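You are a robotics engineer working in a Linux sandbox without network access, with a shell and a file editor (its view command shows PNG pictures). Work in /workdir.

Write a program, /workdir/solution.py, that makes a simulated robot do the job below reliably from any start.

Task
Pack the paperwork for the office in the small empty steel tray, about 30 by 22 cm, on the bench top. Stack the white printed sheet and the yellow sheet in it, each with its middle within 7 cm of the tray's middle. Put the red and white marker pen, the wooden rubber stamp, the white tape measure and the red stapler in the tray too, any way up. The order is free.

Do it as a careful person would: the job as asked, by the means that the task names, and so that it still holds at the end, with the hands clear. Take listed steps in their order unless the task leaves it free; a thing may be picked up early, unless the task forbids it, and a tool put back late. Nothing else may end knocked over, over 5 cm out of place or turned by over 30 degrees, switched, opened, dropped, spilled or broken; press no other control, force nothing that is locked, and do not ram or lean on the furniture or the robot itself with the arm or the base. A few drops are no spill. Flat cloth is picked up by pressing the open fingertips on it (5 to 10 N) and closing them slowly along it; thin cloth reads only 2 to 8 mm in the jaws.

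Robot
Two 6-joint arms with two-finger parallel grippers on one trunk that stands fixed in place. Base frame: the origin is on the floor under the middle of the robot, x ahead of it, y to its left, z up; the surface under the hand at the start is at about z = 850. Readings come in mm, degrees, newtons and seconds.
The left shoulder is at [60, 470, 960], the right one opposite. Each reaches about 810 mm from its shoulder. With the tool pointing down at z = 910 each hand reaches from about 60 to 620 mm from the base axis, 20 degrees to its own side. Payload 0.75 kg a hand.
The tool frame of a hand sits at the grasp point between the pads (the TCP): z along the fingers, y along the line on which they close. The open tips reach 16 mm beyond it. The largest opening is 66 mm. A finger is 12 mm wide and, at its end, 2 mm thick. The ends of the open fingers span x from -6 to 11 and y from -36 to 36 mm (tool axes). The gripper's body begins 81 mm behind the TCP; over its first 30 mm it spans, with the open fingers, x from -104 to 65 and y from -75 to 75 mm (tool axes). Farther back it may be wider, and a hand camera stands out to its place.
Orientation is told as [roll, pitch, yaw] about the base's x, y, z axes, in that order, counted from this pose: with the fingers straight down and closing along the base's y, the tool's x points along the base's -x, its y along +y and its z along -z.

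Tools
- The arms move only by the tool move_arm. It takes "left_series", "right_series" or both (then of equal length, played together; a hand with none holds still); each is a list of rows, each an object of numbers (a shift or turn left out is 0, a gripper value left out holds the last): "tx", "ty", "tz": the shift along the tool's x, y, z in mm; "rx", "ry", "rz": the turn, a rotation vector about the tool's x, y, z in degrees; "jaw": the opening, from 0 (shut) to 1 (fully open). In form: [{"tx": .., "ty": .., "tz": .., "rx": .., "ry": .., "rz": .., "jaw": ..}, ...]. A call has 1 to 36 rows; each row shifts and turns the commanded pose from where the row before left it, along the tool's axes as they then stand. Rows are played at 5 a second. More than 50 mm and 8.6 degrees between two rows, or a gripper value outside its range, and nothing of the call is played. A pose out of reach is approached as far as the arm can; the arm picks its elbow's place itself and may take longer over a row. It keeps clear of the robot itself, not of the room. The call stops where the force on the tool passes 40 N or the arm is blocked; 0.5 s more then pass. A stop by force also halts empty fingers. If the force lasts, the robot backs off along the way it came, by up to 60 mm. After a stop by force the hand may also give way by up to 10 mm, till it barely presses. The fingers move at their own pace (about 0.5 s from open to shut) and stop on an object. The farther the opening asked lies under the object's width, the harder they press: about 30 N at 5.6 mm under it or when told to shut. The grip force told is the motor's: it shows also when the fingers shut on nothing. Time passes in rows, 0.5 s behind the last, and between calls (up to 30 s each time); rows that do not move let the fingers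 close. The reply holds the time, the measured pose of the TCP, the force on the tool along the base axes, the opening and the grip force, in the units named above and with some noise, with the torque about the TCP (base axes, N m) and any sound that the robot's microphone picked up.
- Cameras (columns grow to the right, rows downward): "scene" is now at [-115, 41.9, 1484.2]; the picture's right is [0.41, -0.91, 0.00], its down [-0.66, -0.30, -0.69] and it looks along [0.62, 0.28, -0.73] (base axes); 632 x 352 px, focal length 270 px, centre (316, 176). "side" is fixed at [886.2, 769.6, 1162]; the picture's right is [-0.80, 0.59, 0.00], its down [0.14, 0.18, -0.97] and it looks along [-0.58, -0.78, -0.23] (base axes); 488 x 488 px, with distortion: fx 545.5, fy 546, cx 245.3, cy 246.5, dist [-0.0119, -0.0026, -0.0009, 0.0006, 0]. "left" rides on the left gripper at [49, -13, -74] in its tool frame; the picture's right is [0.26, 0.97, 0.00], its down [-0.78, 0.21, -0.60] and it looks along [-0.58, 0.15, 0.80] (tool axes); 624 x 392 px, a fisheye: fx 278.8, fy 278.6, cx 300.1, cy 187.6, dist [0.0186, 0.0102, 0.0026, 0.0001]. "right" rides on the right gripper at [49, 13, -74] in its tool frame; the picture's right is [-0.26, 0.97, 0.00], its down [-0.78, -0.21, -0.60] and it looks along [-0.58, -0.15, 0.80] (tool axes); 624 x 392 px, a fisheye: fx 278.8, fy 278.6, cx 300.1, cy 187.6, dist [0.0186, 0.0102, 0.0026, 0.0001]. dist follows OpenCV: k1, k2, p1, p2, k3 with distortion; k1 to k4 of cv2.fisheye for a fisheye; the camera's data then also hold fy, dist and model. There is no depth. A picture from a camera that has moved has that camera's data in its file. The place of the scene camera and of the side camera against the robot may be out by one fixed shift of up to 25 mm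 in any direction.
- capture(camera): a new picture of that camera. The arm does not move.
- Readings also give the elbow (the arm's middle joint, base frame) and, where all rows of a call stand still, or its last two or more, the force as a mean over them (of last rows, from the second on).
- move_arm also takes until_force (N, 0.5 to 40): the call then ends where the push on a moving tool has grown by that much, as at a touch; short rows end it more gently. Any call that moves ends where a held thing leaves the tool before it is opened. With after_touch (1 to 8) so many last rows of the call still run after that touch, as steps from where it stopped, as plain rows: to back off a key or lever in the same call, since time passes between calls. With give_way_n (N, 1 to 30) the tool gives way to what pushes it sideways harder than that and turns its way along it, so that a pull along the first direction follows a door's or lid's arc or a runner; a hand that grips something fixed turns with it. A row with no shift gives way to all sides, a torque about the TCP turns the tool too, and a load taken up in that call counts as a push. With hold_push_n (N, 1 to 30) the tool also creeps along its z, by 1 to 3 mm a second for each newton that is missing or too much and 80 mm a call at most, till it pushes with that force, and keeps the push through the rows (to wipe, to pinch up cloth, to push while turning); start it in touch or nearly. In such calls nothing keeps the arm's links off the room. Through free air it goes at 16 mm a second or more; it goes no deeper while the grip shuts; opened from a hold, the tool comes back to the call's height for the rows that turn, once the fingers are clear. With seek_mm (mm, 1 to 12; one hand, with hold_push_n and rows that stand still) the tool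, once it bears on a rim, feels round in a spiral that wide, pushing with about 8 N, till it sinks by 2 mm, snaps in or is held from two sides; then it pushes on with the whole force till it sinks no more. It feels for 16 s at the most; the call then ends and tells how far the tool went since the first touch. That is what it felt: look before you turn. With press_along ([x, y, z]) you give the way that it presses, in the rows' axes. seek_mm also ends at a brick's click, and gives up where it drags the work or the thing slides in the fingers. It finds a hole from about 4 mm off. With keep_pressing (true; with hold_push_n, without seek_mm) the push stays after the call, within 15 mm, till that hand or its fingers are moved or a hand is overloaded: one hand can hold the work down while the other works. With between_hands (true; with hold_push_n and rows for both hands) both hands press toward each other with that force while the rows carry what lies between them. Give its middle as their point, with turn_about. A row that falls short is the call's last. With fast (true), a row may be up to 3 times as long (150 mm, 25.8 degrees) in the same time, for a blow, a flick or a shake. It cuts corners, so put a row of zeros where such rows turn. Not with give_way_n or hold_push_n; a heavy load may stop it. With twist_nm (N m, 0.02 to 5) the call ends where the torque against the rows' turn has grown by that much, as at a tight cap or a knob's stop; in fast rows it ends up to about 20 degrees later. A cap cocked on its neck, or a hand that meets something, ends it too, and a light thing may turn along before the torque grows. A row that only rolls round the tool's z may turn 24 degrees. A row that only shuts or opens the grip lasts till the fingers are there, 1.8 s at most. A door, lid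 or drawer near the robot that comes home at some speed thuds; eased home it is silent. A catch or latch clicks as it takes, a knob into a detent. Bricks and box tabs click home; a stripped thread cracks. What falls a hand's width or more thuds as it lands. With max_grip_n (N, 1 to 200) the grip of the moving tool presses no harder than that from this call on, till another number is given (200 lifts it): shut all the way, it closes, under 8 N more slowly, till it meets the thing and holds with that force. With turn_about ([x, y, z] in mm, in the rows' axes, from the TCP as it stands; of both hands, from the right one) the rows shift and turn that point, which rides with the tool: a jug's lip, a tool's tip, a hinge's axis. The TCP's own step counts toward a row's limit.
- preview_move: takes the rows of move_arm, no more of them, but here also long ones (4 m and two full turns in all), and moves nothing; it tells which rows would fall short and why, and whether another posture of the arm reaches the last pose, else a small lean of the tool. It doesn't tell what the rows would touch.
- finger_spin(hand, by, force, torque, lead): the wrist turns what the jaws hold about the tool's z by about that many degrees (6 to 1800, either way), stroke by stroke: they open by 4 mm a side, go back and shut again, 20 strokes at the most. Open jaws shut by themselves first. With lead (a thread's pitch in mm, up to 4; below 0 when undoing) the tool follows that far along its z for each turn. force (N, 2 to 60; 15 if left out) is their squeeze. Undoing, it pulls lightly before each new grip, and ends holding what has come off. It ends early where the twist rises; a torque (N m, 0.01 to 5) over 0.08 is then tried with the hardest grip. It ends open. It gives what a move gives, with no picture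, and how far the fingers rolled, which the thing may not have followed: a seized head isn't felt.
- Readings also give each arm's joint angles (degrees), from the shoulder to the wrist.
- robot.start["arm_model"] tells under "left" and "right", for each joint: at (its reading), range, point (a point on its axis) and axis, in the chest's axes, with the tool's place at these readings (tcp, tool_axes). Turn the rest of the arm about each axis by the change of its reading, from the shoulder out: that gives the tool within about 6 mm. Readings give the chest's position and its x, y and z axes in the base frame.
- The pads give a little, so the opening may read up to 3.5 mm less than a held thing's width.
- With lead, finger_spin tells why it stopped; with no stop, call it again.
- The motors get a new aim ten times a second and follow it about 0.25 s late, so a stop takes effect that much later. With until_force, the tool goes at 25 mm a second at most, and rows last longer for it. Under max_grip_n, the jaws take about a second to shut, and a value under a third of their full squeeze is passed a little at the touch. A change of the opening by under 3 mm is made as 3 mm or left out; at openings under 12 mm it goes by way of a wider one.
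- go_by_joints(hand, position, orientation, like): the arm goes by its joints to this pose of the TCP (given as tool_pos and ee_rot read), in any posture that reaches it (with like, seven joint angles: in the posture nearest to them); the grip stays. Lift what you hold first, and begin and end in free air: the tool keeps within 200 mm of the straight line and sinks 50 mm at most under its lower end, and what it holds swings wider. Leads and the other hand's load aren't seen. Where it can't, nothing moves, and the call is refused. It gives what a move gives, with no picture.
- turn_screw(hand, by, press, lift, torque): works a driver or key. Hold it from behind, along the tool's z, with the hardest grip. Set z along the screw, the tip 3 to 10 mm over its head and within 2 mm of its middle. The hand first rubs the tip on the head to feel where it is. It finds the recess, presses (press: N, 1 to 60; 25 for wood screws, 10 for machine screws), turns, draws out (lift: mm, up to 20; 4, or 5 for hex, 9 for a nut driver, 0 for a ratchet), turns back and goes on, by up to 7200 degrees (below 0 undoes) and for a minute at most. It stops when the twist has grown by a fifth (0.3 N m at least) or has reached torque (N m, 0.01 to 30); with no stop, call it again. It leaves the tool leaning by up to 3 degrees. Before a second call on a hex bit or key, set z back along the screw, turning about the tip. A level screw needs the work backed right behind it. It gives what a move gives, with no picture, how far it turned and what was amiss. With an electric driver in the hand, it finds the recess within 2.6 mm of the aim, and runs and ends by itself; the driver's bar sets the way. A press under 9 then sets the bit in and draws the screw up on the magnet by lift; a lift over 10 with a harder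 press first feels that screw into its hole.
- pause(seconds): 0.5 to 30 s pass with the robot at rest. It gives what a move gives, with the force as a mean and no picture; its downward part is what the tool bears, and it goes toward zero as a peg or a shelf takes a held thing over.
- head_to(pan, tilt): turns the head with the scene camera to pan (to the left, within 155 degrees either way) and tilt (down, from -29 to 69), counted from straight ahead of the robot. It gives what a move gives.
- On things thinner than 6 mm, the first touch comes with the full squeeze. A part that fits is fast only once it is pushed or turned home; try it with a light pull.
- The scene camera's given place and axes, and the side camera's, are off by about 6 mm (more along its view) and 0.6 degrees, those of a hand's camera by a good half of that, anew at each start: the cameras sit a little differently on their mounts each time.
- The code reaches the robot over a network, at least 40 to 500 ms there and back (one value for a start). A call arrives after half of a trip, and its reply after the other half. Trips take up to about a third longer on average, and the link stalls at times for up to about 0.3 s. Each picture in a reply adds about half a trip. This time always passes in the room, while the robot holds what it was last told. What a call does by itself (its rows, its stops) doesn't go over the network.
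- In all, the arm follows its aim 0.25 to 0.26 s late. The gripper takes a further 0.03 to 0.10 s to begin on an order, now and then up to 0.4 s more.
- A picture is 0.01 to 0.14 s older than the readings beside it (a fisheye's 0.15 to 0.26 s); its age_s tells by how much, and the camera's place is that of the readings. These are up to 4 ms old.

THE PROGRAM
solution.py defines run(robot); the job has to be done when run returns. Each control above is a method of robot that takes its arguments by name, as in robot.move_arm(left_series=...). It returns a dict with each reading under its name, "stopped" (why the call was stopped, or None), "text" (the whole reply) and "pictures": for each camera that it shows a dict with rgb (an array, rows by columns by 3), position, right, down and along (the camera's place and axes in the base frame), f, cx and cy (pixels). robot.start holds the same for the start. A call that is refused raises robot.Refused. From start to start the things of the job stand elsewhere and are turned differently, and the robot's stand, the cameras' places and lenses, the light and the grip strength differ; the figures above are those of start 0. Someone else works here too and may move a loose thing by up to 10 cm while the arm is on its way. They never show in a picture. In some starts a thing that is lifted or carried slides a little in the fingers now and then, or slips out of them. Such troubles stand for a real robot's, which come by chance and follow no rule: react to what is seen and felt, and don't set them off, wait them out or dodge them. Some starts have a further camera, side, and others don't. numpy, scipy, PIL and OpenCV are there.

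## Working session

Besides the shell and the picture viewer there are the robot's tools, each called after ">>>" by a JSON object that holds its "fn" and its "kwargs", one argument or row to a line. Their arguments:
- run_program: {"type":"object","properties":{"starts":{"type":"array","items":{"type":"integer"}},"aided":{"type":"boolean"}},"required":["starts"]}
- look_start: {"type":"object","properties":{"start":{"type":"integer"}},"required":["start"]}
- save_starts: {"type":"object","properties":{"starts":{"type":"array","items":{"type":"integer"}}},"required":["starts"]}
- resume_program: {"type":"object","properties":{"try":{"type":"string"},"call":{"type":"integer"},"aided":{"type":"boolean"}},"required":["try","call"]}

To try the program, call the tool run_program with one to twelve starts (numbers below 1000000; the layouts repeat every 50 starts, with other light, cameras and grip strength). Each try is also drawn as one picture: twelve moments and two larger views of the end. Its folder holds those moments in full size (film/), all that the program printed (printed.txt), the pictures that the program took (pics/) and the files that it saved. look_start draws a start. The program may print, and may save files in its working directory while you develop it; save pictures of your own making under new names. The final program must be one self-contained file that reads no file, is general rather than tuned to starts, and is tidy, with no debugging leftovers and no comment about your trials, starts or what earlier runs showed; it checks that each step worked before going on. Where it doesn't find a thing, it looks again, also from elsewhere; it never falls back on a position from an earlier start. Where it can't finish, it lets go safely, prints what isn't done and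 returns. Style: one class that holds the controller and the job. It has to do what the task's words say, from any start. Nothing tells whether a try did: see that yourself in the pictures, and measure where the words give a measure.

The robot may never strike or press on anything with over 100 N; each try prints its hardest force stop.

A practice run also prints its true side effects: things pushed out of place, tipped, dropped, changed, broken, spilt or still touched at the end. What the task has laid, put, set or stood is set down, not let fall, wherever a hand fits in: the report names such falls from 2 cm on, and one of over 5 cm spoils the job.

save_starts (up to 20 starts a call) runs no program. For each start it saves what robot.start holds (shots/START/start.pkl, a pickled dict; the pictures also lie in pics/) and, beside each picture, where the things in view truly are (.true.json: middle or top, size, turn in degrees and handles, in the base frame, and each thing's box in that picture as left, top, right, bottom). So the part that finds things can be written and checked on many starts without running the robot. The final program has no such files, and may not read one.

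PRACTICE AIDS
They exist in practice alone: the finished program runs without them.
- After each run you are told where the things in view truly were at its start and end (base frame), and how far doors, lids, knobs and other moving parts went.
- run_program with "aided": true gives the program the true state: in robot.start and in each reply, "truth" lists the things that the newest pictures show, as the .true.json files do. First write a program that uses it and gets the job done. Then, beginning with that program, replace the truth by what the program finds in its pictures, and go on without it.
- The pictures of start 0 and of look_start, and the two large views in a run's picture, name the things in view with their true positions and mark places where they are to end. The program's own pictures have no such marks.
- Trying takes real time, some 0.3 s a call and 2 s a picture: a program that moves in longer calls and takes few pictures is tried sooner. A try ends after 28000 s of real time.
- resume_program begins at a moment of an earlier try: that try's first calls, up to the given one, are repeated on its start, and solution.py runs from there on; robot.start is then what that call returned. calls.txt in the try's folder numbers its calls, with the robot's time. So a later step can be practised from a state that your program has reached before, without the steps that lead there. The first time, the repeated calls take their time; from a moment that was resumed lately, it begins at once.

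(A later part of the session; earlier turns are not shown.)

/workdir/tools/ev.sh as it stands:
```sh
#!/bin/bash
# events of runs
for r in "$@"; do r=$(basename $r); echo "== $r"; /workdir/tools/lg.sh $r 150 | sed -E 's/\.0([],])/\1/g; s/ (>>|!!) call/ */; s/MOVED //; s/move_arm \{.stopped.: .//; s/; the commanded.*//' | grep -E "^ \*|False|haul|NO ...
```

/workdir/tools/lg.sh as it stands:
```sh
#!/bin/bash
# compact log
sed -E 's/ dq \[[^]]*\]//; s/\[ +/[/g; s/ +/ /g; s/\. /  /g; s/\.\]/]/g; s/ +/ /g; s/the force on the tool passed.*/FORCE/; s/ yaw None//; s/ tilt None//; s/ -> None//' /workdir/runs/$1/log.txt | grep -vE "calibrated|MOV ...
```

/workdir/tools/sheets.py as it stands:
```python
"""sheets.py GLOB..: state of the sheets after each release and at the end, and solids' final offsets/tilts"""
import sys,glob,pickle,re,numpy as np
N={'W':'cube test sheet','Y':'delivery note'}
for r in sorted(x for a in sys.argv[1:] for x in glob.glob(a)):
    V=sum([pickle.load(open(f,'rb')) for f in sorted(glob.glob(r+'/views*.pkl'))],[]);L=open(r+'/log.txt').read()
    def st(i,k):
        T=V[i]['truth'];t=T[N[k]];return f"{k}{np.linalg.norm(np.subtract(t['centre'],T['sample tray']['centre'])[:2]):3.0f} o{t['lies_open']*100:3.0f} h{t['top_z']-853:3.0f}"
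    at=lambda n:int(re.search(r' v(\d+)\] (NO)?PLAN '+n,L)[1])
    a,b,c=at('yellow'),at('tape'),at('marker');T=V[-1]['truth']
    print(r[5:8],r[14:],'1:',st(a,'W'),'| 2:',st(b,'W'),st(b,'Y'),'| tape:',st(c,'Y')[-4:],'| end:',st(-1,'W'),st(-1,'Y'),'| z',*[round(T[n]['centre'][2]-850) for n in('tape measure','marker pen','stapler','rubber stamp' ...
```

View /workdir/runs/045_start123/film.png

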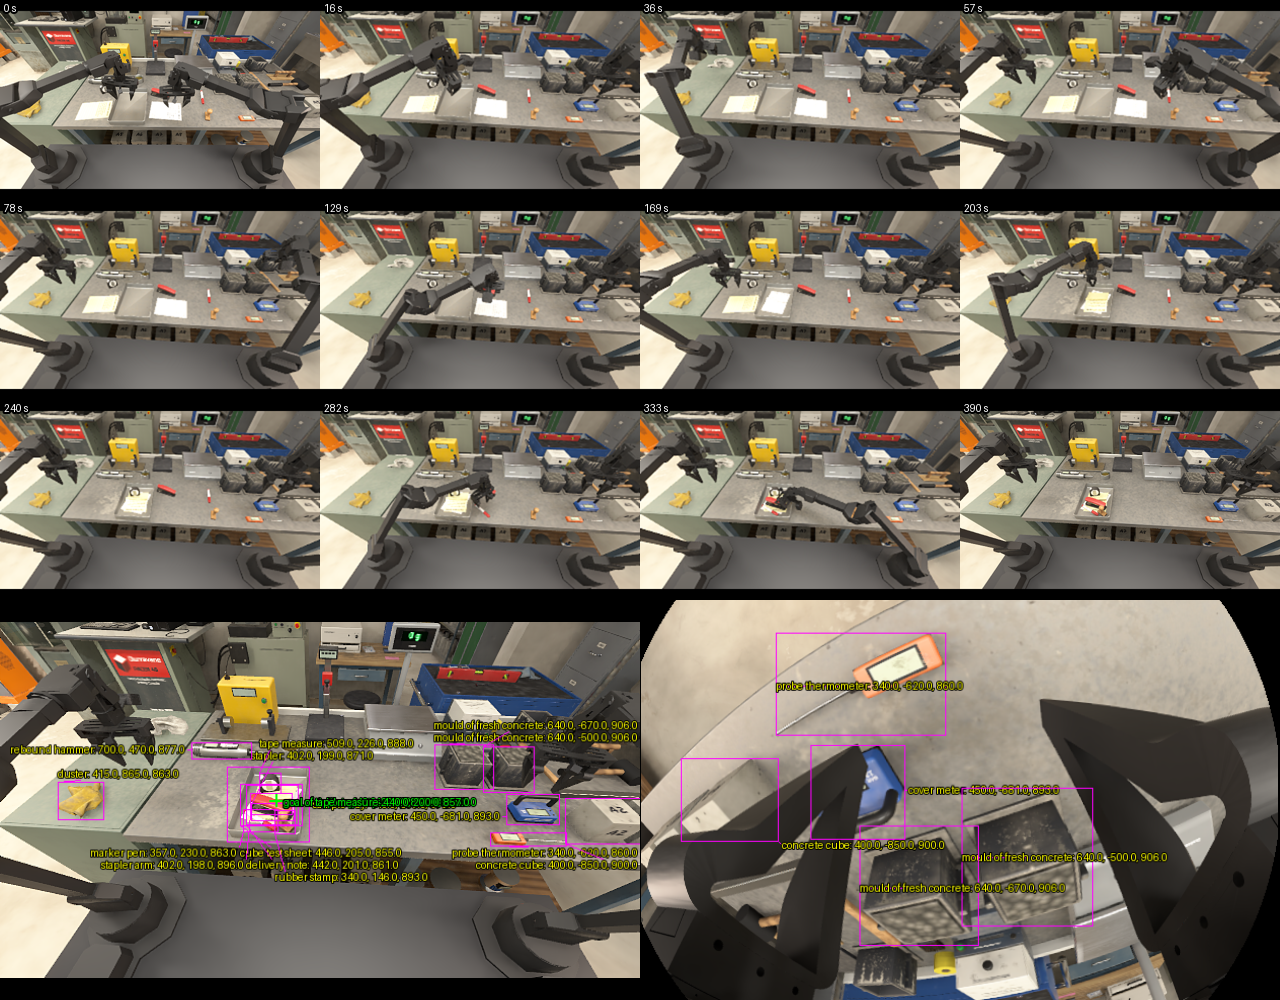

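>>> {"fn": "run_program", "kwargs": {
  "starts": [124,125,128,129,131,132],
  "aided": true
}}

```text
start 124: the program ran to its end; ended at 404 s after 209 calls; force stops 0; side effects: none; picture: runs/046_start124/film.png
truly, at the start (base frame, mm): cube test sheet middle [360.0, -90.0, 850.0], its own corners [[443.0, 8.0, 850.0], [295.0, 21.0, 850.0], [277.0, -188.0, 850.0], [425.0, -201.0, 850.0]], 100% lying open; sample tray middle [390.0, 150.0, 872.0], turned 0.0 degrees; delivery note middle [360.0, 390.0, 850.0], its own corners [[421.0, 503.0, 850.0], [274.0, 485.0, 850.0], [299.0, 277.0, 850.0], [446.0, 295.0, 850.0]], 100% lying open; marker pen middle [510.0, -243.0, 859.0], turned -1.0 degrees; rubber stamp middle [298.0, -292.0, 889.0], turned 136.0 degrees; stapler middle [546.0, -59.0, 866.0], turned 135.0 degrees; tape measure middle [542.0, 353.0, 883.0], turned -124.0 degrees; stapler arm middle [545.0, -58.0, 891.0], turned to -0.0 degrees (shut 0.0, open 9.0)
truly, at the end (base frame, mm): cube test sheet middle [390.0, 156.0, 856.0], its own corners [[318.0, 257.0, 860.0], [271.0, 117.0, 854.0], [460.0, 53.0, 854.0], [509.0, 193.0, 854.0]], 98% lying open; sample tray middle [390.0, 150.0, 872.0], turned 0.0 degrees; delivery note middle [391.0, 154.0, 860.0], its own corners [[478.0, 76.0, 854.0], [482.0, 224.0, 855.0], [309.0, 236.0, 855.0], [294.0, 88.0, 855.0]], 87% lying open; marker pen middle [293.0, 132.0, 862.0], turned 65.0 degrees; rubber stamp middle [290.0, 206.0, 893.0], turned -142.0 degrees; stapler middle [424.0, 106.0, 874.0], turned 165.0 degrees; tape measure middle [456.0, 175.0, 888.0], turned -152.0 degrees; probe thermometer middle [290.0, -670.0, 860.0], turned -90.0 degrees; mould of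 fresh concrete middle [590.0, -550.0, 906.0], turned -90.0 degrees; cover meter middle [400.0, -731.0, 893.0], turned -90.0 degrees; mould of fresh concrete middle [590.0, -720.0, 906.0], turned -90.0 degrees; rebound hammer middle [650.0, 420.0, 877.0], turned -90.0 degrees; duster middle [365.0, 815.0, 863.0], its own corners [[426.0, 887.0, 852.0], [437.0, 812.0, 856.0], [282.0, 773.0, 851.0], [316.0, 868.0, 851.0]], 36% lying open; bench scale tare button middle [694.0, -410.0, 914.0], slid to -0.0 (shut 0.0, open 2.0); concrete cube middle [350.0, -900.0, 900.0], turned -90.0 degrees; rebound hammer plunger middle [650.0, 268.0, 875.0], slid to -0.0 (shut 0.0, open 60.0)
truly, parts that move: stapler arm turns from 0 (shut) to 9 (open) degrees: -0 at the start, -0 to -0 on the way, -0 at the end; rebound hammer plunger slides from 0 (shut) to 60 (open) mm: -0 at the start, -0 to -0 on the way, -0 at the end; bench scale tare button slides from 0 (shut) to 2 (open) mm: -0 at the start, -0 to -0 on the way, -0 at the end; ultrasonic pulse tester sliding probe slides from 0 (shut) to 46 (open) mm: 0 at the start, 0 to 0 on the way, 0 at the end; ultrasonic pulse tester power switch turns from 0 (shut) to 60 (open) degrees: 0 at the start, 0 to 0 on the way, 0 at the end; ultrasonic pulse tester pulse button slides from 0 (shut) to 4 (open) mm: -0 at the start, -0 to -0 on the way, -0 at the end; cube height gauge jaw slides from 0 (shut) to 80 (open) mm: 0.3 at the start, 0.3 to 0.3 on the way, 0.3 at the end; tag printer lid turns from 0 (shut) to 85 (open) degrees: -0 at the start, -0 to -0 on the way, -0 at the end
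Everything is in the tray.

start 125: the program ran to its end; ended at 438 s after 195 calls; force stops 0; side effects: none; picture: runs/046_start125/film.png
truly, at the start (base frame, mm): cube test sheet middle [360.0, -190.0, 850.0], its own corners [[443.0, -92.0, 850.0], [295.0, -79.0, 850.0], [277.0, -288.0, 850.0], [425.0, -301.0, 850.0]], 100% lying open; sample tray middle [390.0, 50.0, 872.0], turned 0.0 degrees; delivery note middle [360.0, 290.0, 850.0], its own corners [[421.0, 403.0, 850.0], [274.0, 385.0, 850.0], [299.0, 177.0, 850.0], [446.0, 195.0, 850.0]], 100% lying open; marker pen middle [582.0, -364.0, 859.0], turned 89.0 degrees; rubber stamp middle [299.0, -437.0, 889.0], turned -83.0 degrees; stapler middle [593.0, -143.0, 866.0], turned 51.0 degrees; tape measure middle [546.0, 228.0, 883.0], turned -5.0 degrees; stapler arm middle [594.0, -142.0, 891.0], turned to -0.0 degrees (shut 0.0, open 9.0); rebound hammer plunger middle [650.0, 168.0, 875.0], slid to -0.0 (shut 0.0, open 60.0); mould oil pot middle [680.0, 30.0, 872.0], turned -90.0 degrees
truly, at the end (base frame, mm): cube test sheet middle [362.0, 51.0, 856.0], its own corners [[265.0, 134.0, 854.0], [253.0, -13.0, 854.0], [458.0, -32.0, 855.0], [473.0, 115.0, 854.0]], 100% lying open; sample tray middle [390.0, 50.0, 872.0], turned 0.0 degrees; delivery note middle [383.0, 53.0, 857.0], its own corners [[478.0, -20.0, 854.0], [475.0, 128.0, 855.0], [290.0, 128.0, 857.0], [288.0, -20.0, 854.0]], 93% lying open; marker pen middle [272.0, 45.0, 864.0], turned 109.0 degrees; rubber stamp middle [484.0, -4.0, 893.0], turned -70.0 degrees; stapler middle [366.0, 35.0, 876.0], turned 87.0 degrees; tape measure middle [458.0, 93.0, 888.0], turned -16.0 degrees; duster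 middle [365.0, 715.0, 863.0], its own corners [[426.0, 787.0, 852.0], [437.0, 712.0, 856.0], [282.0, 673.0, 851.0], [316.0, 768.0, 851.0]], 36% lying open; probe thermometer middle [290.0, -770.0, 860.0], turned -90.0 degrees; mould of fresh concrete middle [590.0, -650.0, 906.0], turned -90.0 degrees; bench scale tare button middle [694.0, -510.0, 914.0], slid to -0.0 (shut 0.0, open 2.0); cover meter middle [400.0, -831.0, 893.0], turned -90.0 degrees; rebound hammer middle [650.0, 320.0, 877.0], turned -90.0 degrees; mould of fresh concrete middle [590.0, -820.0, 906.0], turned -90.0 degrees
truly, parts that move: stapler arm turns from 0 (shut) to 9 (open) degrees: -0 at the start, -0 to -0 on the way, -0 at the end; rebound hammer plunger slides from 0 (shut) to 60 (open) mm: -0 at the start, -0 to -0 on the way, -0 at the end; ultrasonic pulse tester sliding probe slides from 0 (shut) to 46 (open) mm: 0 at the start, 0 to 0 on the way, 0 at the end; bench scale tare button slides from 0 (shut) to 2 (open) mm: -0 at the start, -0 to -0 on the way, -0 at the end; ultrasonic pulse tester pulse button slides from 0 (shut) to 4 (open) mm: -0 at the start, -0 to -0 on the way, -0 at the end; reference stone chest basalt drawer slides from 0 (shut) to 270 (open) mm: 0 at the start, 0 to 0 on the way, 0 at the end; reference stone chest sandstone drawer slides from 0 (shut) to 270 (open) mm: 0 at the start, 0 to 0 on the way, 0 at the end; ultrasonic pulse tester power switch turns from 0 (shut) to 60 (open) degrees: 0 at the start, 0 to 0 on the way, 0 at the end
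Everything is in the tray.

start 128: the program ran to its end; ended at 399 s after 208 calls; force stops 1, the hardest at 40 N; side effects: none; picture: runs/046_start128/film.png
truly, at the start (base frame, mm): cube test sheet middle [360.0, -140.0, 850.0], its own corners [[443.0, -42.0, 850.0], [295.0, -29.0, 850.0], [277.0, -238.0, 850.0], [425.0, -251.0, 850.0]], 100% lying open; sample tray middle [390.0, 100.0, 872.0], turned 0.0 degrees; delivery note middle [360.0, 340.0, 850.0], its own corners [[421.0, 453.0, 850.0], [274.0, 435.0, 850.0], [299.0, 227.0, 850.0], [446.0, 245.0, 850.0]], 100% lying open; marker pen middle [494.0, -397.0, 859.0], turned 4.0 degrees; rubber stamp middle [254.0, -359.0, 889.0], turned -178.0 degrees; stapler middle [579.0, -94.0, 866.0], turned 43.0 degrees; tape measure middle [589.0, 76.0, 883.0], turned -84.0 degrees; stapler arm middle [580.0, -93.0, 891.0], turned to -0.0 degrees (shut 0.0, open 9.0); rebound hammer plunger middle [650.0, 218.0, 875.0], slid to -0.0 (shut 0.0, open 60.0)
truly, at the end (base frame, mm): cube test sheet middle [362.0, 86.0, 856.0], its own corners [[461.0, 11.0, 856.0], [464.0, 159.0, 854.0], [256.0, 154.0, 854.0], [268.0, 7.0, 855.0]], 98% lying open; sample tray middle [390.0, 100.0, 872.0], turned 0.0 degrees; delivery note middle [380.0, 98.0, 858.0], its own corners [[487.0, 41.0, 854.0], [463.0, 187.0, 854.0], [272.0, 154.0, 854.0], [299.0, 8.0, 858.0]], 94% lying open; marker pen middle [266.0, 90.0, 862.0], turned 78.0 degrees; rubber stamp middle [323.0, 119.0, 873.0], turned -106.0 degrees; stapler middle [372.0, 90.0, 876.0], turned 76.0 degrees; tape measure middle [456.0, 147.0, 888.0], turned -60.0 degrees; probe thermometer middle [290.0, -720.0, 860.0], turned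 -90.0 degrees; mould of fresh concrete middle [590.0, -600.0, 906.0], turned -90.0 degrees; duster middle [365.0, 765.0, 863.0], its own corners [[426.0, 837.0, 852.0], [437.0, 762.0, 856.0], [282.0, 723.0, 851.0], [316.0, 818.0, 851.0]], 36% lying open; cover meter middle [400.0, -781.0, 893.0], turned -90.0 degrees; rebound hammer middle [650.0, 370.0, 877.0], turned -90.0 degrees; bench scale tare button middle [694.0, -460.0, 914.0], slid to -0.0 (shut 0.0, open 2.0); mould of fresh concrete middle [590.0, -770.0, 906.0], turned -90.0 degrees
truly, parts that move: stapler arm turns from 0 (shut) to 9 (open) degrees: -0 at the start, -0 to -0 on the way, -0 at the end; rebound hammer plunger slides from 0 (shut) to 60 (open) mm: -0 at the start, -0 to -0 on the way, -0 at the end; bench scale tare button slides from 0 (shut) to 2 (open) mm: -0 at the start, -0 to -0 on the way, -0 at the end; ultrasonic pulse tester sliding probe slides from 0 (shut) to 46 (open) mm: 0 at the start, 0 to 0 on the way, 0 at the end; ultrasonic pulse tester power switch turns from 0 (shut) to 60 (open) degrees: 0 at the start, 0 to 0 on the way, 0 at the end; ultrasonic pulse tester pulse button slides from 0 (shut) to 4 (open) mm: -0 at the start, -0 to -0 on the way, -0 at the end; cube height gauge jaw slides from 0 (shut) to 80 (open) mm: 0.3 at the start, 0.3 to 0.3 on the way, 0.3 at the end; tag printer lid turns from 0 (shut) to 85 (open) degrees: -0 at the start, -0 to -0 on the way, -0 at the end
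Everything is in the tray.

start 129: the program ran to its end; ended at 384 s after 196 calls; force stops 1, the hardest at 40 N; side effects: none; picture: runs/046_start129/film.png
truly, at the start (base frame, mm): cube test sheet middle [360.0, -140.0, 850.0], its own corners [[443.0, -42.0, 850.0], [295.0, -29.0, 850.0], [277.0, -238.0, 850.0], [425.0, -251.0, 850.0]], 100% lying open; sample tray middle [390.0, 100.0, 872.0], turned 0.0 degrees; delivery note middle [360.0, 340.0, 850.0], its own corners [[421.0, 453.0, 850.0], [274.0, 435.0, 850.0], [299.0, 227.0, 850.0], [446.0, 245.0, 850.0]], 100% lying open; marker pen middle [555.0, -371.0, 859.0], turned 168.0 degrees; rubber stamp middle [379.0, -363.0, 889.0], turned -39.0 degrees; stapler middle [541.0, -134.0, 866.0], turned 30.0 degrees; tape measure middle [539.0, 298.0, 883.0], turned -47.0 degrees; stapler arm middle [542.0, -133.0, 891.0], turned to -0.0 degrees (shut 0.0, open 9.0); rebound hammer plunger middle [650.0, 218.0, 875.0], slid to -0.0 (shut 0.0, open 60.0); mould oil pot middle [680.0, 80.0, 872.0], turned -90.0 degrees; rebound hammer middle [650.0, 370.0, 877.0], turned -90.0 degrees
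truly, at the end (base frame, mm): cube test sheet middle [361.0, 96.0, 857.0], its own corners [[261.0, 173.0, 854.0], [260.0, 25.0, 854.0], [452.0, 15.0, 856.0], [467.0, 162.0, 854.0]], 98% lying open; sample tray middle [390.0, 100.0, 872.0], turned 0.0 degrees; delivery note middle [382.0, 101.0, 860.0], its own corners [[477.0, 35.0, 854.0], [467.0, 182.0, 854.0], [278.0, 160.0, 855.0], [303.0, 14.0, 854.0]], 90% lying open; marker pen middle [272.0, 97.0, 862.0], turned -106.0 degrees; rubber stamp middle [486.0, 46.0, 893.0], turned -4.0 degrees; stapler middle [344.0, 87.0, 873.0], turned 77.0 degrees; tape measure middle [460.0, 143.0, 888.0], turned -61.0 degrees; probe thermometer middle [290.0, -720.0, 860.0], turned -90.0 degrees; mould of fresh concrete middle [590.0, -600.0, 906.0], turned -90.0 degrees; duster middle [365.0, 765.0, 863.0], its own corners [[426.0, 837.0, 852.0], [437.0, 762.0, 856.0], [282.0, 723.0, 851.0], [316.0, 818.0, 851.0]], 36% lying open; cover meter middle [400.0, -781.0, 893.0], turned -90.0 degrees; bench scale tare button middle [694.0, -460.0, 914.0], slid to -0.0 (shut 0.0, open 2.0); rebound hammer middle [650.0, 370.0, 877.0], turned -90.0 degrees; mould of fresh concrete middle [590.0, -770.0, 906.0], turned -90.0 degrees
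truly, parts that move: stapler arm turns from 0 (shut) to 9 (open) degrees: -0 at the start, -0 to -0 on the way, -0 at the end; rebound hammer plunger slides from 0 (shut) to 60 (open) mm: -0 at the start, -0 to -0 on the way, -0 at the end; bench scale tare button slides from 0 (shut) to 2 (open) mm: -0 at the start, -0 to -0 on the way, -0 at the end; ultrasonic pulse tester sliding probe slides from 0 (shut) to 46 (open) mm: 0 at the start, 0 to 0 on the way, 0 at the end; ultrasonic pulse tester power switch turns from 0 (shut) to 60 (open) degrees: 0 at the start, 0 to 0 on the way, 0 at the end; ultrasonic pulse tester pulse button slides from 0 (shut) to 4 (open) mm: -0 at the start, -0 to -0 on the way, -0 at the end; cube height gauge jaw slides from 0 (shut) to 80 (open) mm: 0.3 at the start, 0.3 to 0.3 on the way, 0.3 at the end; tag printer lid turns from 0 (shut) to 85 (open) degrees: -0 at the start, -0 to -0 on the way, -0 at the end
Everything is in the tray.

start 131: the program ran to its end; ended at 437 s after 211 calls; force stops 0; side effects: none; picture: runs/046_start131/film.png
truly, at the start (base frame, mm): cube test sheet middle [360.0, -40.0, 850.0], its own corners [[443.0, 58.0, 850.0], [295.0, 71.0, 850.0], [277.0, -138.0, 850.0], [425.0, -151.0, 850.0]], 100% lying open; sample tray middle [390.0, 200.0, 872.0], turned 0.0 degrees; delivery note middle [360.0, 440.0, 850.0], its own corners [[421.0, 553.0, 850.0], [274.0, 535.0, 850.0], [299.0, 327.0, 850.0], [446.0, 345.0, 850.0]], 100% lying open; marker pen middle [487.0, -302.0, 859.0], turned 64.0 degrees; rubber stamp middle [273.0, -249.0, 889.0], turned 173.0 degrees; stapler middle [544.0, -187.0, 866.0], turned 170.0 degrees; tape measure middle [535.0, 360.0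, 883.0], turned 174.0 degrees; stapler arm middle [543.0, -187.0, 891.0], turned to -0.0 degrees (shut 0.0, open 9.0); rebound hammer plunger middle [650.0, 317.0, 875.0], slid to -0.0 (shut 0.0, open 60.0); mould oil pot middle [680.0, 180.0, 872.0], turned -90.0 degrees
truly, at the end (base frame, mm): cube test sheet middle [386.0, 202.0, 856.0], its own corners [[280.0, 266.0, 854.0], [299.0, 119.0, 854.0], [482.0, 130.0, 854.0], [484.0, 278.0, 854.0]], 94% lying open; sample tray middle [390.0, 200.0, 872.0], turned 0.0 degrees; delivery note middle [390.0, 203.0, 859.0], its own corners [[489.0, 138.0, 854.0], [480.0, 285.0, 855.0], [281.0, 259.0, 855.0], [312.0, 115.0, 854.0]], 92% lying open; marker pen middle [304.0, 180.0, 863.0], turned 100.0 degrees; rubber stamp middle [493.0, 145.0, 893.0], turned -93.0 degrees; stapler middle [362.0, 198.0, 877.0], turned -103.0 degrees; tape measure middle [464.0, 229.0, 888.0], turned 148.0 degrees; probe thermometer middle [290.0, -620.0, 860.0], turned -90.0 degrees; cover meter middle [400.0, -681.0, 893.0], turned -90.0 degrees; mould of fresh concrete middle [590.0, -500.0, 906.0], turned -90.0 degrees; mould of fresh concrete middle [590.0, -670.0, 906.0], turned -90.0 degrees; rebound hammer middle [650.0, 470.0, 877.0], turned -90.0 degrees; stapler arm middle [358.0, 195.0, 902.0], turned to -0.0 degrees (shut 0.0, open 9.0); concrete cube middle [350.0, -850.0, 900.0], turned -90.0 degrees; rebound hammer plunger middle [650.0, 317.0, 875.0], slid to -0.0 (shut 0.0, open 60.0); duster middle [365.0, 865.0, 863.0], its own corners [[427.0, 937.0, 852.0], [438.0, 862.0, 856.0], [282.0, 823.0, 851.0], [316.0, 918.0, 851.0]], 36% lying open
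truly, parts that move: stapler arm turns from 0 (shut) to 9 (open) degrees: -0 at the start, -0 to -0 on the way, -0 at the end; rebound hammer plunger slides from 0 (shut) to 60 (open) mm: -0 at the start, -0 to -0 on the way, -0 at the end; bench scale tare button slides from 0 (shut) to 2 (open) mm: -0 at the start, -0 to -0 on the way, -0 at the end; ultrasonic pulse tester sliding probe slides from 0 (shut) to 46 (open) mm: 0 at the start, 0 to 0 on the way, 0 at the end; ultrasonic pulse tester pulse button slides from 0 (shut) to 4 (open) mm: -0 at the start, -0 to -0 on the way, -0 at the end; ultrasonic pulse tester power switch turns from 0 (shut) to 60 (open) degrees: 0 at the start, 0 to 0 on the way, 0 at the end; cube height gauge jaw slides from 0 (shut) to 80 (open) mm: 0.3 at the start, 0.3 to 0.3 on the way, 0.3 at the end; tag printer lid turns from 0 (shut) to 85 (open) degrees: -0 at the start, -0 to -0 on the way, -0 at the end
Everything is in the tray.

start 132: the program ran to its end; ended at 396 s after 185 calls; force stops 2, the hardest at 40 N; side effects: none; picture: runs/046_start132/film.png
truly, at the start (base frame, mm): cube test sheet middle [360.0, -40.0, 850.0], its own corners [[443.0, 58.0, 850.0], [295.0, 71.0, 850.0], [277.0, -138.0, 850.0], [425.0, -151.0, 850.0]], 100% lying open; sample tray middle [390.0, 200.0, 872.0], turned 0.0 degrees; delivery note middle [360.0, 440.0, 850.0], its own corners [[421.0, 553.0, 850.0], [274.0, 535.0, 850.0], [299.0, 327.0, 850.0], [446.0, 345.0, 850.0]], 100% lying open; marker pen middle [553.0, -283.0, 859.0], turned 137.0 degrees; rubber stamp middle [298.0, -289.0, 889.0], turned 132.0 degrees; stapler middle [524.0, 10.0, 866.0], turned -149.0 degrees; tape measure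 middle [562.0, 375.0, 883.0], turned -4.0 degrees; stapler arm middle [523.0, 9.0, 891.0], turned to -0.0 degrees (shut 0.0, open 9.0); rebound hammer plunger middle [650.0, 317.0, 875.0], slid to -0.0 (shut 0.0, open 60.0); mould oil pot middle [680.0, 180.0, 872.0], turned -90.0 degrees; rebound hammer middle [650.0, 470.0, 877.0], turned -90.0 degrees
truly, at the end (base frame, mm): cube test sheet middle [372.0, 200.0, 856.0], its own corners [[265.0, 267.0, 854.0], [276.0, 119.0, 854.0], [475.0, 130.0, 854.0], [470.0, 278.0, 854.0]], 99% lying open; sample tray middle [390.0, 200.0, 872.0], turned 0.0 degrees; delivery note middle [380.0, 198.0, 857.0], its own corners [[481.0, 134.0, 854.0], [468.0, 282.0, 855.0], [273.0, 258.0, 855.0], [296.0, 112.0, 854.0]], 94% lying open; marker pen middle [290.0, 181.0, 863.0], turned -86.0 degrees; rubber stamp middle [471.0, 143.0, 893.0], turned 142.0 degrees; stapler middle [362.0, 191.0, 875.0], turned -103.0 degrees; tape measure middle [460.0, 227.0, 888.0], turned -28.0 degrees; probe thermometer middle [290.0, -620.0, 860.0], turned -90.0 degrees; cover meter middle [400.0, -681.0, 893.0], turned -90.0 degrees; mould of fresh concrete middle [590.0, -500.0, 906.0], turned -90.0 degrees; mould of fresh concrete middle [590.0, -670.0, 906.0], turned -90.0 degrees; rebound hammer middle [650.0, 470.0, 877.0], turned -90.0 degrees; stapler arm middle [358.0, 189.0, 900.0], turned to -0.0 degrees (shut 0.0, open 9.0); concrete cube middle [350.0, -850.0, 900.0], turned -90.0 degrees; rebound hammer plunger middle [650.0, 317.0, 875.0], slid to -0.0 (shut 0.0, open 60.0); duster middle [365.0, 865.0, 863.0], its own corners [[427.0, 937.0, 852.0], [438.0, 862.0, 856.0], [282.0, 823.0, 851.0], [316.0, 918.0, 851.0]], 36%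 lying open
truly, parts that move: stapler arm turns from 0 (shut) to 9 (open) degrees: -0 at the start, -0 to -0 on the way, -0 at the end; rebound hammer plunger slides from 0 (shut) to 60 (open) mm: -0 at the start, -0 to -0 on the way, -0 at the end; bench scale tare button slides from 0 (shut) to 2 (open) mm: -0 at the start, -0 to -0 on the way, -0 at the end; ultrasonic pulse tester sliding probe slides from 0 (shut) to 46 (open) mm: 0 at the start, 0 to 0 on the way, 0 at the end; ultrasonic pulse tester power switch turns from 0 (shut) to 60 (open) degrees: 0 at the start, 0 to 0 on the way, 0 at the end; ultrasonic pulse tester pulse button slides from 0 (shut) to 4 (open) mm: -0 at the start, -0 to -0 on the way, -0 at the end; cube height gauge jaw slides from 0 (shut) to 80 (open) mm: 0.3 at the start, 0.3 to 0.3 on the way, 0.3 at the end; tag printer print button slides from 0 (shut) to 4 (open) mm: -0 at the start, -0 to -0 on the way, -0 at the end
Everything is in the tray.
```

```bash
cd /workdir; python3 tools/sheets.py 'runs/046*' ; N=14 tools/ev.sh runs/046* | grep -v "sheet True.*score 0.00" | cut -c1-150
```

```text
046 124 1: W  1 o 91 h 24 | 2: W  7 o 93 h 22 Y  2 o 88 h 40 | tape: h 37 | end: W  6 o 98 h 16 Y  4 o 87 h 41 | z 38 12 24 43
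046 125 1: W 11 o 93 h 18 | 2: W 18 o 93 h 17 Y  4 o 90 h 37 | tape: h 36 | end: W 28 o100 h 10 Y  8 o 93 h 14 | z 38 14 26 43
046 128 1: W 13 o 92 h 21 | 2: W 24 o 92 h 20 Y  4 o 90 h 41 | tape: h 41 | end: W 31 o 98 h  9 Y 10 o 94 h 23 | z 38 12 26 23
046 129 1: W 11 o 89 h 27 | 2: W 24 o 91 h 24 Y  7 o 89 h 43 | tape: h 43 | end: W 29 o 98 h 15 Y  8 o 90 h 39 | z 38 12 23 43
046 131 1: W  1 o 89 h 29 | 2: W  4 o 93 h 23 Y  1 o 90 h 49 | tape: h 43 | end: W  4 o 94 h 28 Y  3 o 92 h 40 | z 38 13 27 43
046 132 1: W  2 o 91 h 24 | 2: W 13 o 94 h 22 Y  7 o 90 h 34 | tape: h 34 | end: W 18 o 99 h 10 Y 10 o 94 h 25 | z 38 13 25 43
== 046_start124
 * 128 marker pen [510, -243, 859] -> [511, -155, 859] yaw -1.0 -> 20.0 tilt 162
[131 249s v39] held False right at [512.8 -242.7 869.3] err [0.1 -0.7 -1.5] [-0 0.1 -0.2] F [-4, -3.3, 1.7] w 0.0 21.4
[140 267s v42] spot marker True [513 -156] yaw 21 att 0 score 0.87 | truth d [2 -1] z 859.0 yaw 20.0 tilt 162
 * 175 marker pen [299, 128, 862] -> [293, 132, 862] yaw 61.0 -> 65.0 tilt 147
[198 374s v54] confirm stamp False [298 217] yaw 200 att 0 score 0.71 | truth d [8 11] z 893.0 yaw -142.0 tilt 1 shift [6 10.5] [6 10]
[207 396s v57] spot stamp True [291 206] yaw 37 att 0 score 0.85 | truth d [1 0] z 893.0 yaw -142.0 tilt 1
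== 046_start125
 * 94 stopped in row 5 (left hand): the held thing left the tool
 * 160 marker pen [303, 51, 864] -> [280, 39, 863] yaw 119.0 -> 115.0 tilt 149
[165 362s v46] confirm stapler False [363 36] yaw 85 att 0 score 0.67 | truth d [-3 1] z 876.0 yaw 87.0 tilt 18 shift [-16.5 0 ] [-18 0]
[172 381s v49] spot stapler True [362 37] yaw 85 att 0 score 0.77 | truth d [-4 2] z 876.0 yaw 87.0 tilt 18
== 046_start128
 * 94 stopped in row 7 (left hand): the held thing left the tool
 * 129 marker pen [494, -397, 859] -> [444, -416, 859] yaw 4.0 -> 3.0 tilt 0
[131 246s v39] confirm marker False [501 -387] yaw 2 att 0 score 0.05 | truth d [57 29] z 859.0 yaw 3.0 tilt 0 shift [3 9] [-52 -20]
[137 259s v42] spot marker True [448 -414] yaw 3 att 0 score 0.86 | truth d [4 2] z 859.0 yaw 3.0 tilt 0
[155 296s v46] check tray False [395 99] yaw 0 att 0 score 0.30 | truth d [5 -1] z 872.0 yaw 0.0 tilt 0 shift [3 -3] [4 -2]
 * 157 stopped in row 3 (right hand): FORCE
 * 172 marker pen [303, 75, 864] -> [294, 80, 865] yaw 61.0 -> 62.0 tilt 79
 * 173 marker pen [294, 80, 865] -> [275, 89, 862] yaw 62.0 -> 68.0 tilt 145
[197 370s v55] confirm stamp False [294 143] yaw 67 att 0 score 0.14 | truth d [-29 24] z 873.0 yaw -106.0 tilt 84 shift [0 0] [48 -16]
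[206 390s v58] spot stamp False [332 122] yaw 156 att 0 score 0.51 | truth d [9 3] z 873.0 yaw -106.0 tilt 84
== 046_start129
 * 126 marker pen [555, -371, 859] -> [519, -423, 858] yaw 168.0 -> 178.0 tilt 65
 * 127 marker pen [519, -423, 858] -> [504, -452, 860] yaw 178.0 -> -175.0 tilt 72
[129 255s v39] confirm marker False [556 -373] yaw 171 att 0 score -0.04 | truth d [52 79] z 860.0 yaw -175.0 tilt 72 shift [-1.5 0 ] [-52 -70]
[135 268s v42] spot marker True [507 -452] yaw 186 att 0 score 0.85 | truth d [3 0] z 860.0 yaw -175.0 tilt 72
 * 169 marker pen [299, 98, 864] -> [275, 104, 862] yaw -104.0 -> -107.0 tilt 53
 * 170 marker pen [275, 104, 862] -> [273, 97, 862] yaw -107.0 -> -106.0 tilt 47
 * 174 stopped in row 4 (right hand): FORCE
== 046_start131
 * 72 stopped in row 7 (left hand): the held thing left the tool
 * 94 stopped in row 6 (left hand): the held thing left the tool
[100 209s v33] check tray False [386 209] yaw 1 att 0 score 0.27 | truth d [-4 9] z 872.0 yaw 0.0 tilt 0 shift [0 0] [0 0]
 * 130 marker pen [487, -302, 859] -> [437, -277, 859] yaw 64.0 -> 69.0 tilt 18
[132 267s v40] confirm marker False [503 -292] yaw 65 att 0 score 0.04 | truth d [66 -16] z 859.0 yaw 69.0 tilt 18 shift [9 -1.5] [-50 24]
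[138 279s v43] spot marker True [443 -268] yaw 69 att 0 score 0.74 | truth d [6 9] z 859.0 yaw 69.0 tilt 18
 * 171 marker pen [308, 188, 863] -> [309, 180, 863] yaw 91.0 -> 98.0 tilt 14
[176 356s v51] confirm stapler False [352 199] yaw 260 att 0 score 0.62 | truth d [-10 1] z 877.0 yaw -103.0 tilt 10 shift [-6 4.5] [-2 28]
[185 378s v54] spot stapler True [355 204] yaw 259 att 0 score 0.69 | truth d [-7 6] z 877.0 yaw -103.0 tilt 10
[203 415s v58] confirm stamp False [500 160] yaw 70 att 0 score 0.65 | truth d [7 15] z 893.0 yaw -93.0 tilt 2 shift [15 4.5] [16 4]
[209 428s v61] spot stamp True [490 156] yaw 90 att 0 score 0.81 | truth d [-3 11] z 893.0 yaw -93.0 tilt 2
== 046_start132
[136 300s v41] check tray False [385 199] yaw 2 att 0 score 0.33 | truth d [-5 -1] z 872.0 yaw 0.0 tilt 0 shift [-3 -3] [-2 -32]
 * 144 stopped in row 4 (right hand): FORCE
 * 158 marker pen [298, 187, 863] -> [291, 185, 863] yaw -89.0 -> -88.0 tilt 25
 * 163 stopped in row 4 (right hand): FORCE
```

```bash
cd /workdir && tools/lg.sh 038_start80 170 | grep -A30 "PLAN tape" | head -42
```

```text
[109 261s v38] PLAN tape measure left [-60 -16 -20] 13.07 True [510 175] 396 3s
[113 273s v39] confirm tape measure True [756 230] yaw 225 att 0 score 0.44 | truth d [3 -5] z 883.0 yaw -139.0 tilt 1 shift [0 0] [0 0]
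[115 278s v39] down True left at [753.8 229.9 911.4] err [0.9 0.3 2.9] [0.1 -0.4 0.5] F [-3.4, 1.4, 4.1] w 65.9 0.2
[118 281s v40] held True left at [753.9 230.2 908.8] err [1 0.6 0.3] [0.3 -0.3 0.5] F [-24.9, 14.7, 3.2] w 32.3 26.3
 !! call 119 move_arm {'stopped': 'stopped in row 6 (left hand): FORCE
 !! call 120 move_arm {'stopped': 'stopped in row 4 (left hand): FORCE
[122 290s v40] hauled left at [726.1 213 908.6] err [1.3 -3.1 0.1] [0.3 -0.7 -0.6] F [27.7, -16.3, -6.1] w 32.2 26.4
 !! call 123 move_arm {'stopped': 'stopped in row 5 (left hand): FORCE
 >> call 124 MOVED mould oil pot [730.0, 130.0, 872.0] -> [725.0, 112.0, 872.0] yaw -90.0 -> -98.0 tilt 0
 !! call 124 move_arm {'stopped': 'stopped in row 8 (left hand): the held thing left the tool; the commanded pose is now the measured one'}
[124 295s v40] lifted False left at [712.6 240.8 1011.3] err [0 0 0] [0 0 0] F [-10.7, 6.5, -2.3] w 0.0 21.1
[124 295s v40] delivered False left at [712.6 240.8 1011.3] err [0 0 0] [0 0 0] F [-10.7, 6.5, -2.3] w 0.0 21.1
[133 317s v43] spot tape measure True [756 187] yaw 58 att 90 score 0.62 | truth d [1 -5] z 866.0 yaw -122.0 tilt 90
[133 317s v43] NOPLAN tape measure
[133 317s v43] PLAN marker right [35 0 0] 1.36 True [342 134] 380 3s
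[138 342s v44] confirm marker True [612 -265] yaw 265 att 0 score 0.75 | truth d [-4 -6] z 859.0 yaw -95.0 tilt 0 shift [-1.5 0 ] [-2 0]
[140 346s v44] down True right at [610.7 -269 875.6] err [-1.3 0.8 7.8] [0.3 -0.4 0.5] F [-15.5, -3.2, 3.2] w 47.0 0.1
[143 350s v45] held True right at [611.7 -268.9 872.8] err [-0.4 1 5 ] [0.4 -0.5 0.2] F [-17.2, -3.3, 1.0] w 15.5 28.6
[144 353s v45] lifted True right at [613.1 -269.3 960.1] err [0 0 0] [0 0 0] F [-0.2, -0.9, -9.6] w 15.5 29.3
 !! call 145 move_arm {'stopped': 'stopped in row 9 (right hand): the held thing left the tool; the commanded pose is now the measured one'}
[145 356s v45] delivered False right at [528.2 -147.8 955.4] err [0 0 0] [0 0 0] F [1.4, 0.2, -0.3] w 0.0 22.6
[154 376s v48] spot marker True [542 -150] yaw 268 att 0 score 0.88 | truth d [-1 -5] z 859.0 yaw -91.0 tilt 18
[154 376s v48] PLAN marker right [35 0 0] 1.36 True [342 134] 376 2s
[158 390s v49] confirm marker True [540 -150] yaw 270 att 0 score 0.79 | truth d [-2 -5] z 859.0 yaw -91.0 tilt 18 shift [-1.5 0 ] [0 0]
[160 395s v49] down True right at [540.9 -154.2 868.5] err [0.4 0.7 0.7] [0.2 -0.1 0.3] F [3.4, 0.6, 5.4] w 46.9 0.0
[163 400s v50] held True right at [541 -155.3 865.9] err [0.5 -0.4 -1.9] [-0.1 0.1 -0 ] F [-9.5, -3.2, 3.2] w 15.5 28.8
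[164 403s v50] lifted True right at [543.1 -155.9 949.6] err [0 0 0] [0 0 0] F [0.7, 0.4, -10.1] w 15.5 28.9
[166 408s v51] check tray False [440 147] yaw 0 att 0 score 0.45 | truth d [0 -3] z 872.0 yaw 0.0 tilt 0 shift [0 0] [-66 -28]
[169 414s v52] down True right at [341.6 131.2 870 ] err [-1.5 2.5 -0.8] [0.3 0.2 0.2] F [13.2, 20.6, 10.2] w 15.8 28.9
 >> call 170 MOVED cube test sheet [447.0, 135.0, 856.0] -> [459.0, 126.0, 856.0]
 >> call 170 MOVED delivery note [439.0, 148.0, 861.0] -> [453.0, 138.0, 861.0]
[173 420s v53] check tray False [440 147] yaw 0 att 0 score 0.39 | truth d [0 -3] z 872.0 yaw 0.0 tilt 0 shift [0 0] [-32 0]
[174 420s v54] confirm marker True [339 138] yaw 286 att 0 score 0.56 | truth d [-2 -2] z 863.0 yaw -74.0 tilt 18 shift [-3 4.5] [-2 4]
[174 420s v54] PLAN stapler right [-60 0 10] 7.0 True [482 175] 402 2s
 !! call 175 move_arm {'stopped': 'stopped in row 4 (right hand): FORCE
[181 437s v55] confirm stapler True [655 -50] yaw 168 att 0 score 0.69 | truth d [-4 -5] z 866.0 yaw 168.0 tilt 0 shift [0 0] [0 0]
[183 441s v55] down True right at [627.5 -43.8 896.3] err [0 0.9 3.8] [0.5 -0.5 -0.1] F [2.5, 4.5, 5.0] w 62.7 0.2
[186 444s v56] held True right at [627.2 -44.7 894.1] err [-0.2 -0 1.6] [0.4 -0.4 -0.3] F [-7.1, -6.8, 3.7] w 36.1 27.5
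[187 448s v56] lifted True right at [621.1 -54 966.9] err [0 0 0] [0 0 0] F [-0.7, 0.4, -11.7] w 35.8 27.2
 >> call 191 MOVED cube test sheet [458.0, 124.0, 855.0] -> [453.0, 128.0, 865.0]
 >> call 191 MOVED delivery note [451.0, 137.0, 857.0] -> [447.0, 140.0, 865.0]
 >> call 191 MOVED marker pen [340.0, 140.0, 863.0] -> [329.0, 137.0, 862.0] yaw -75.0 -> -81.0 tilt 54
```

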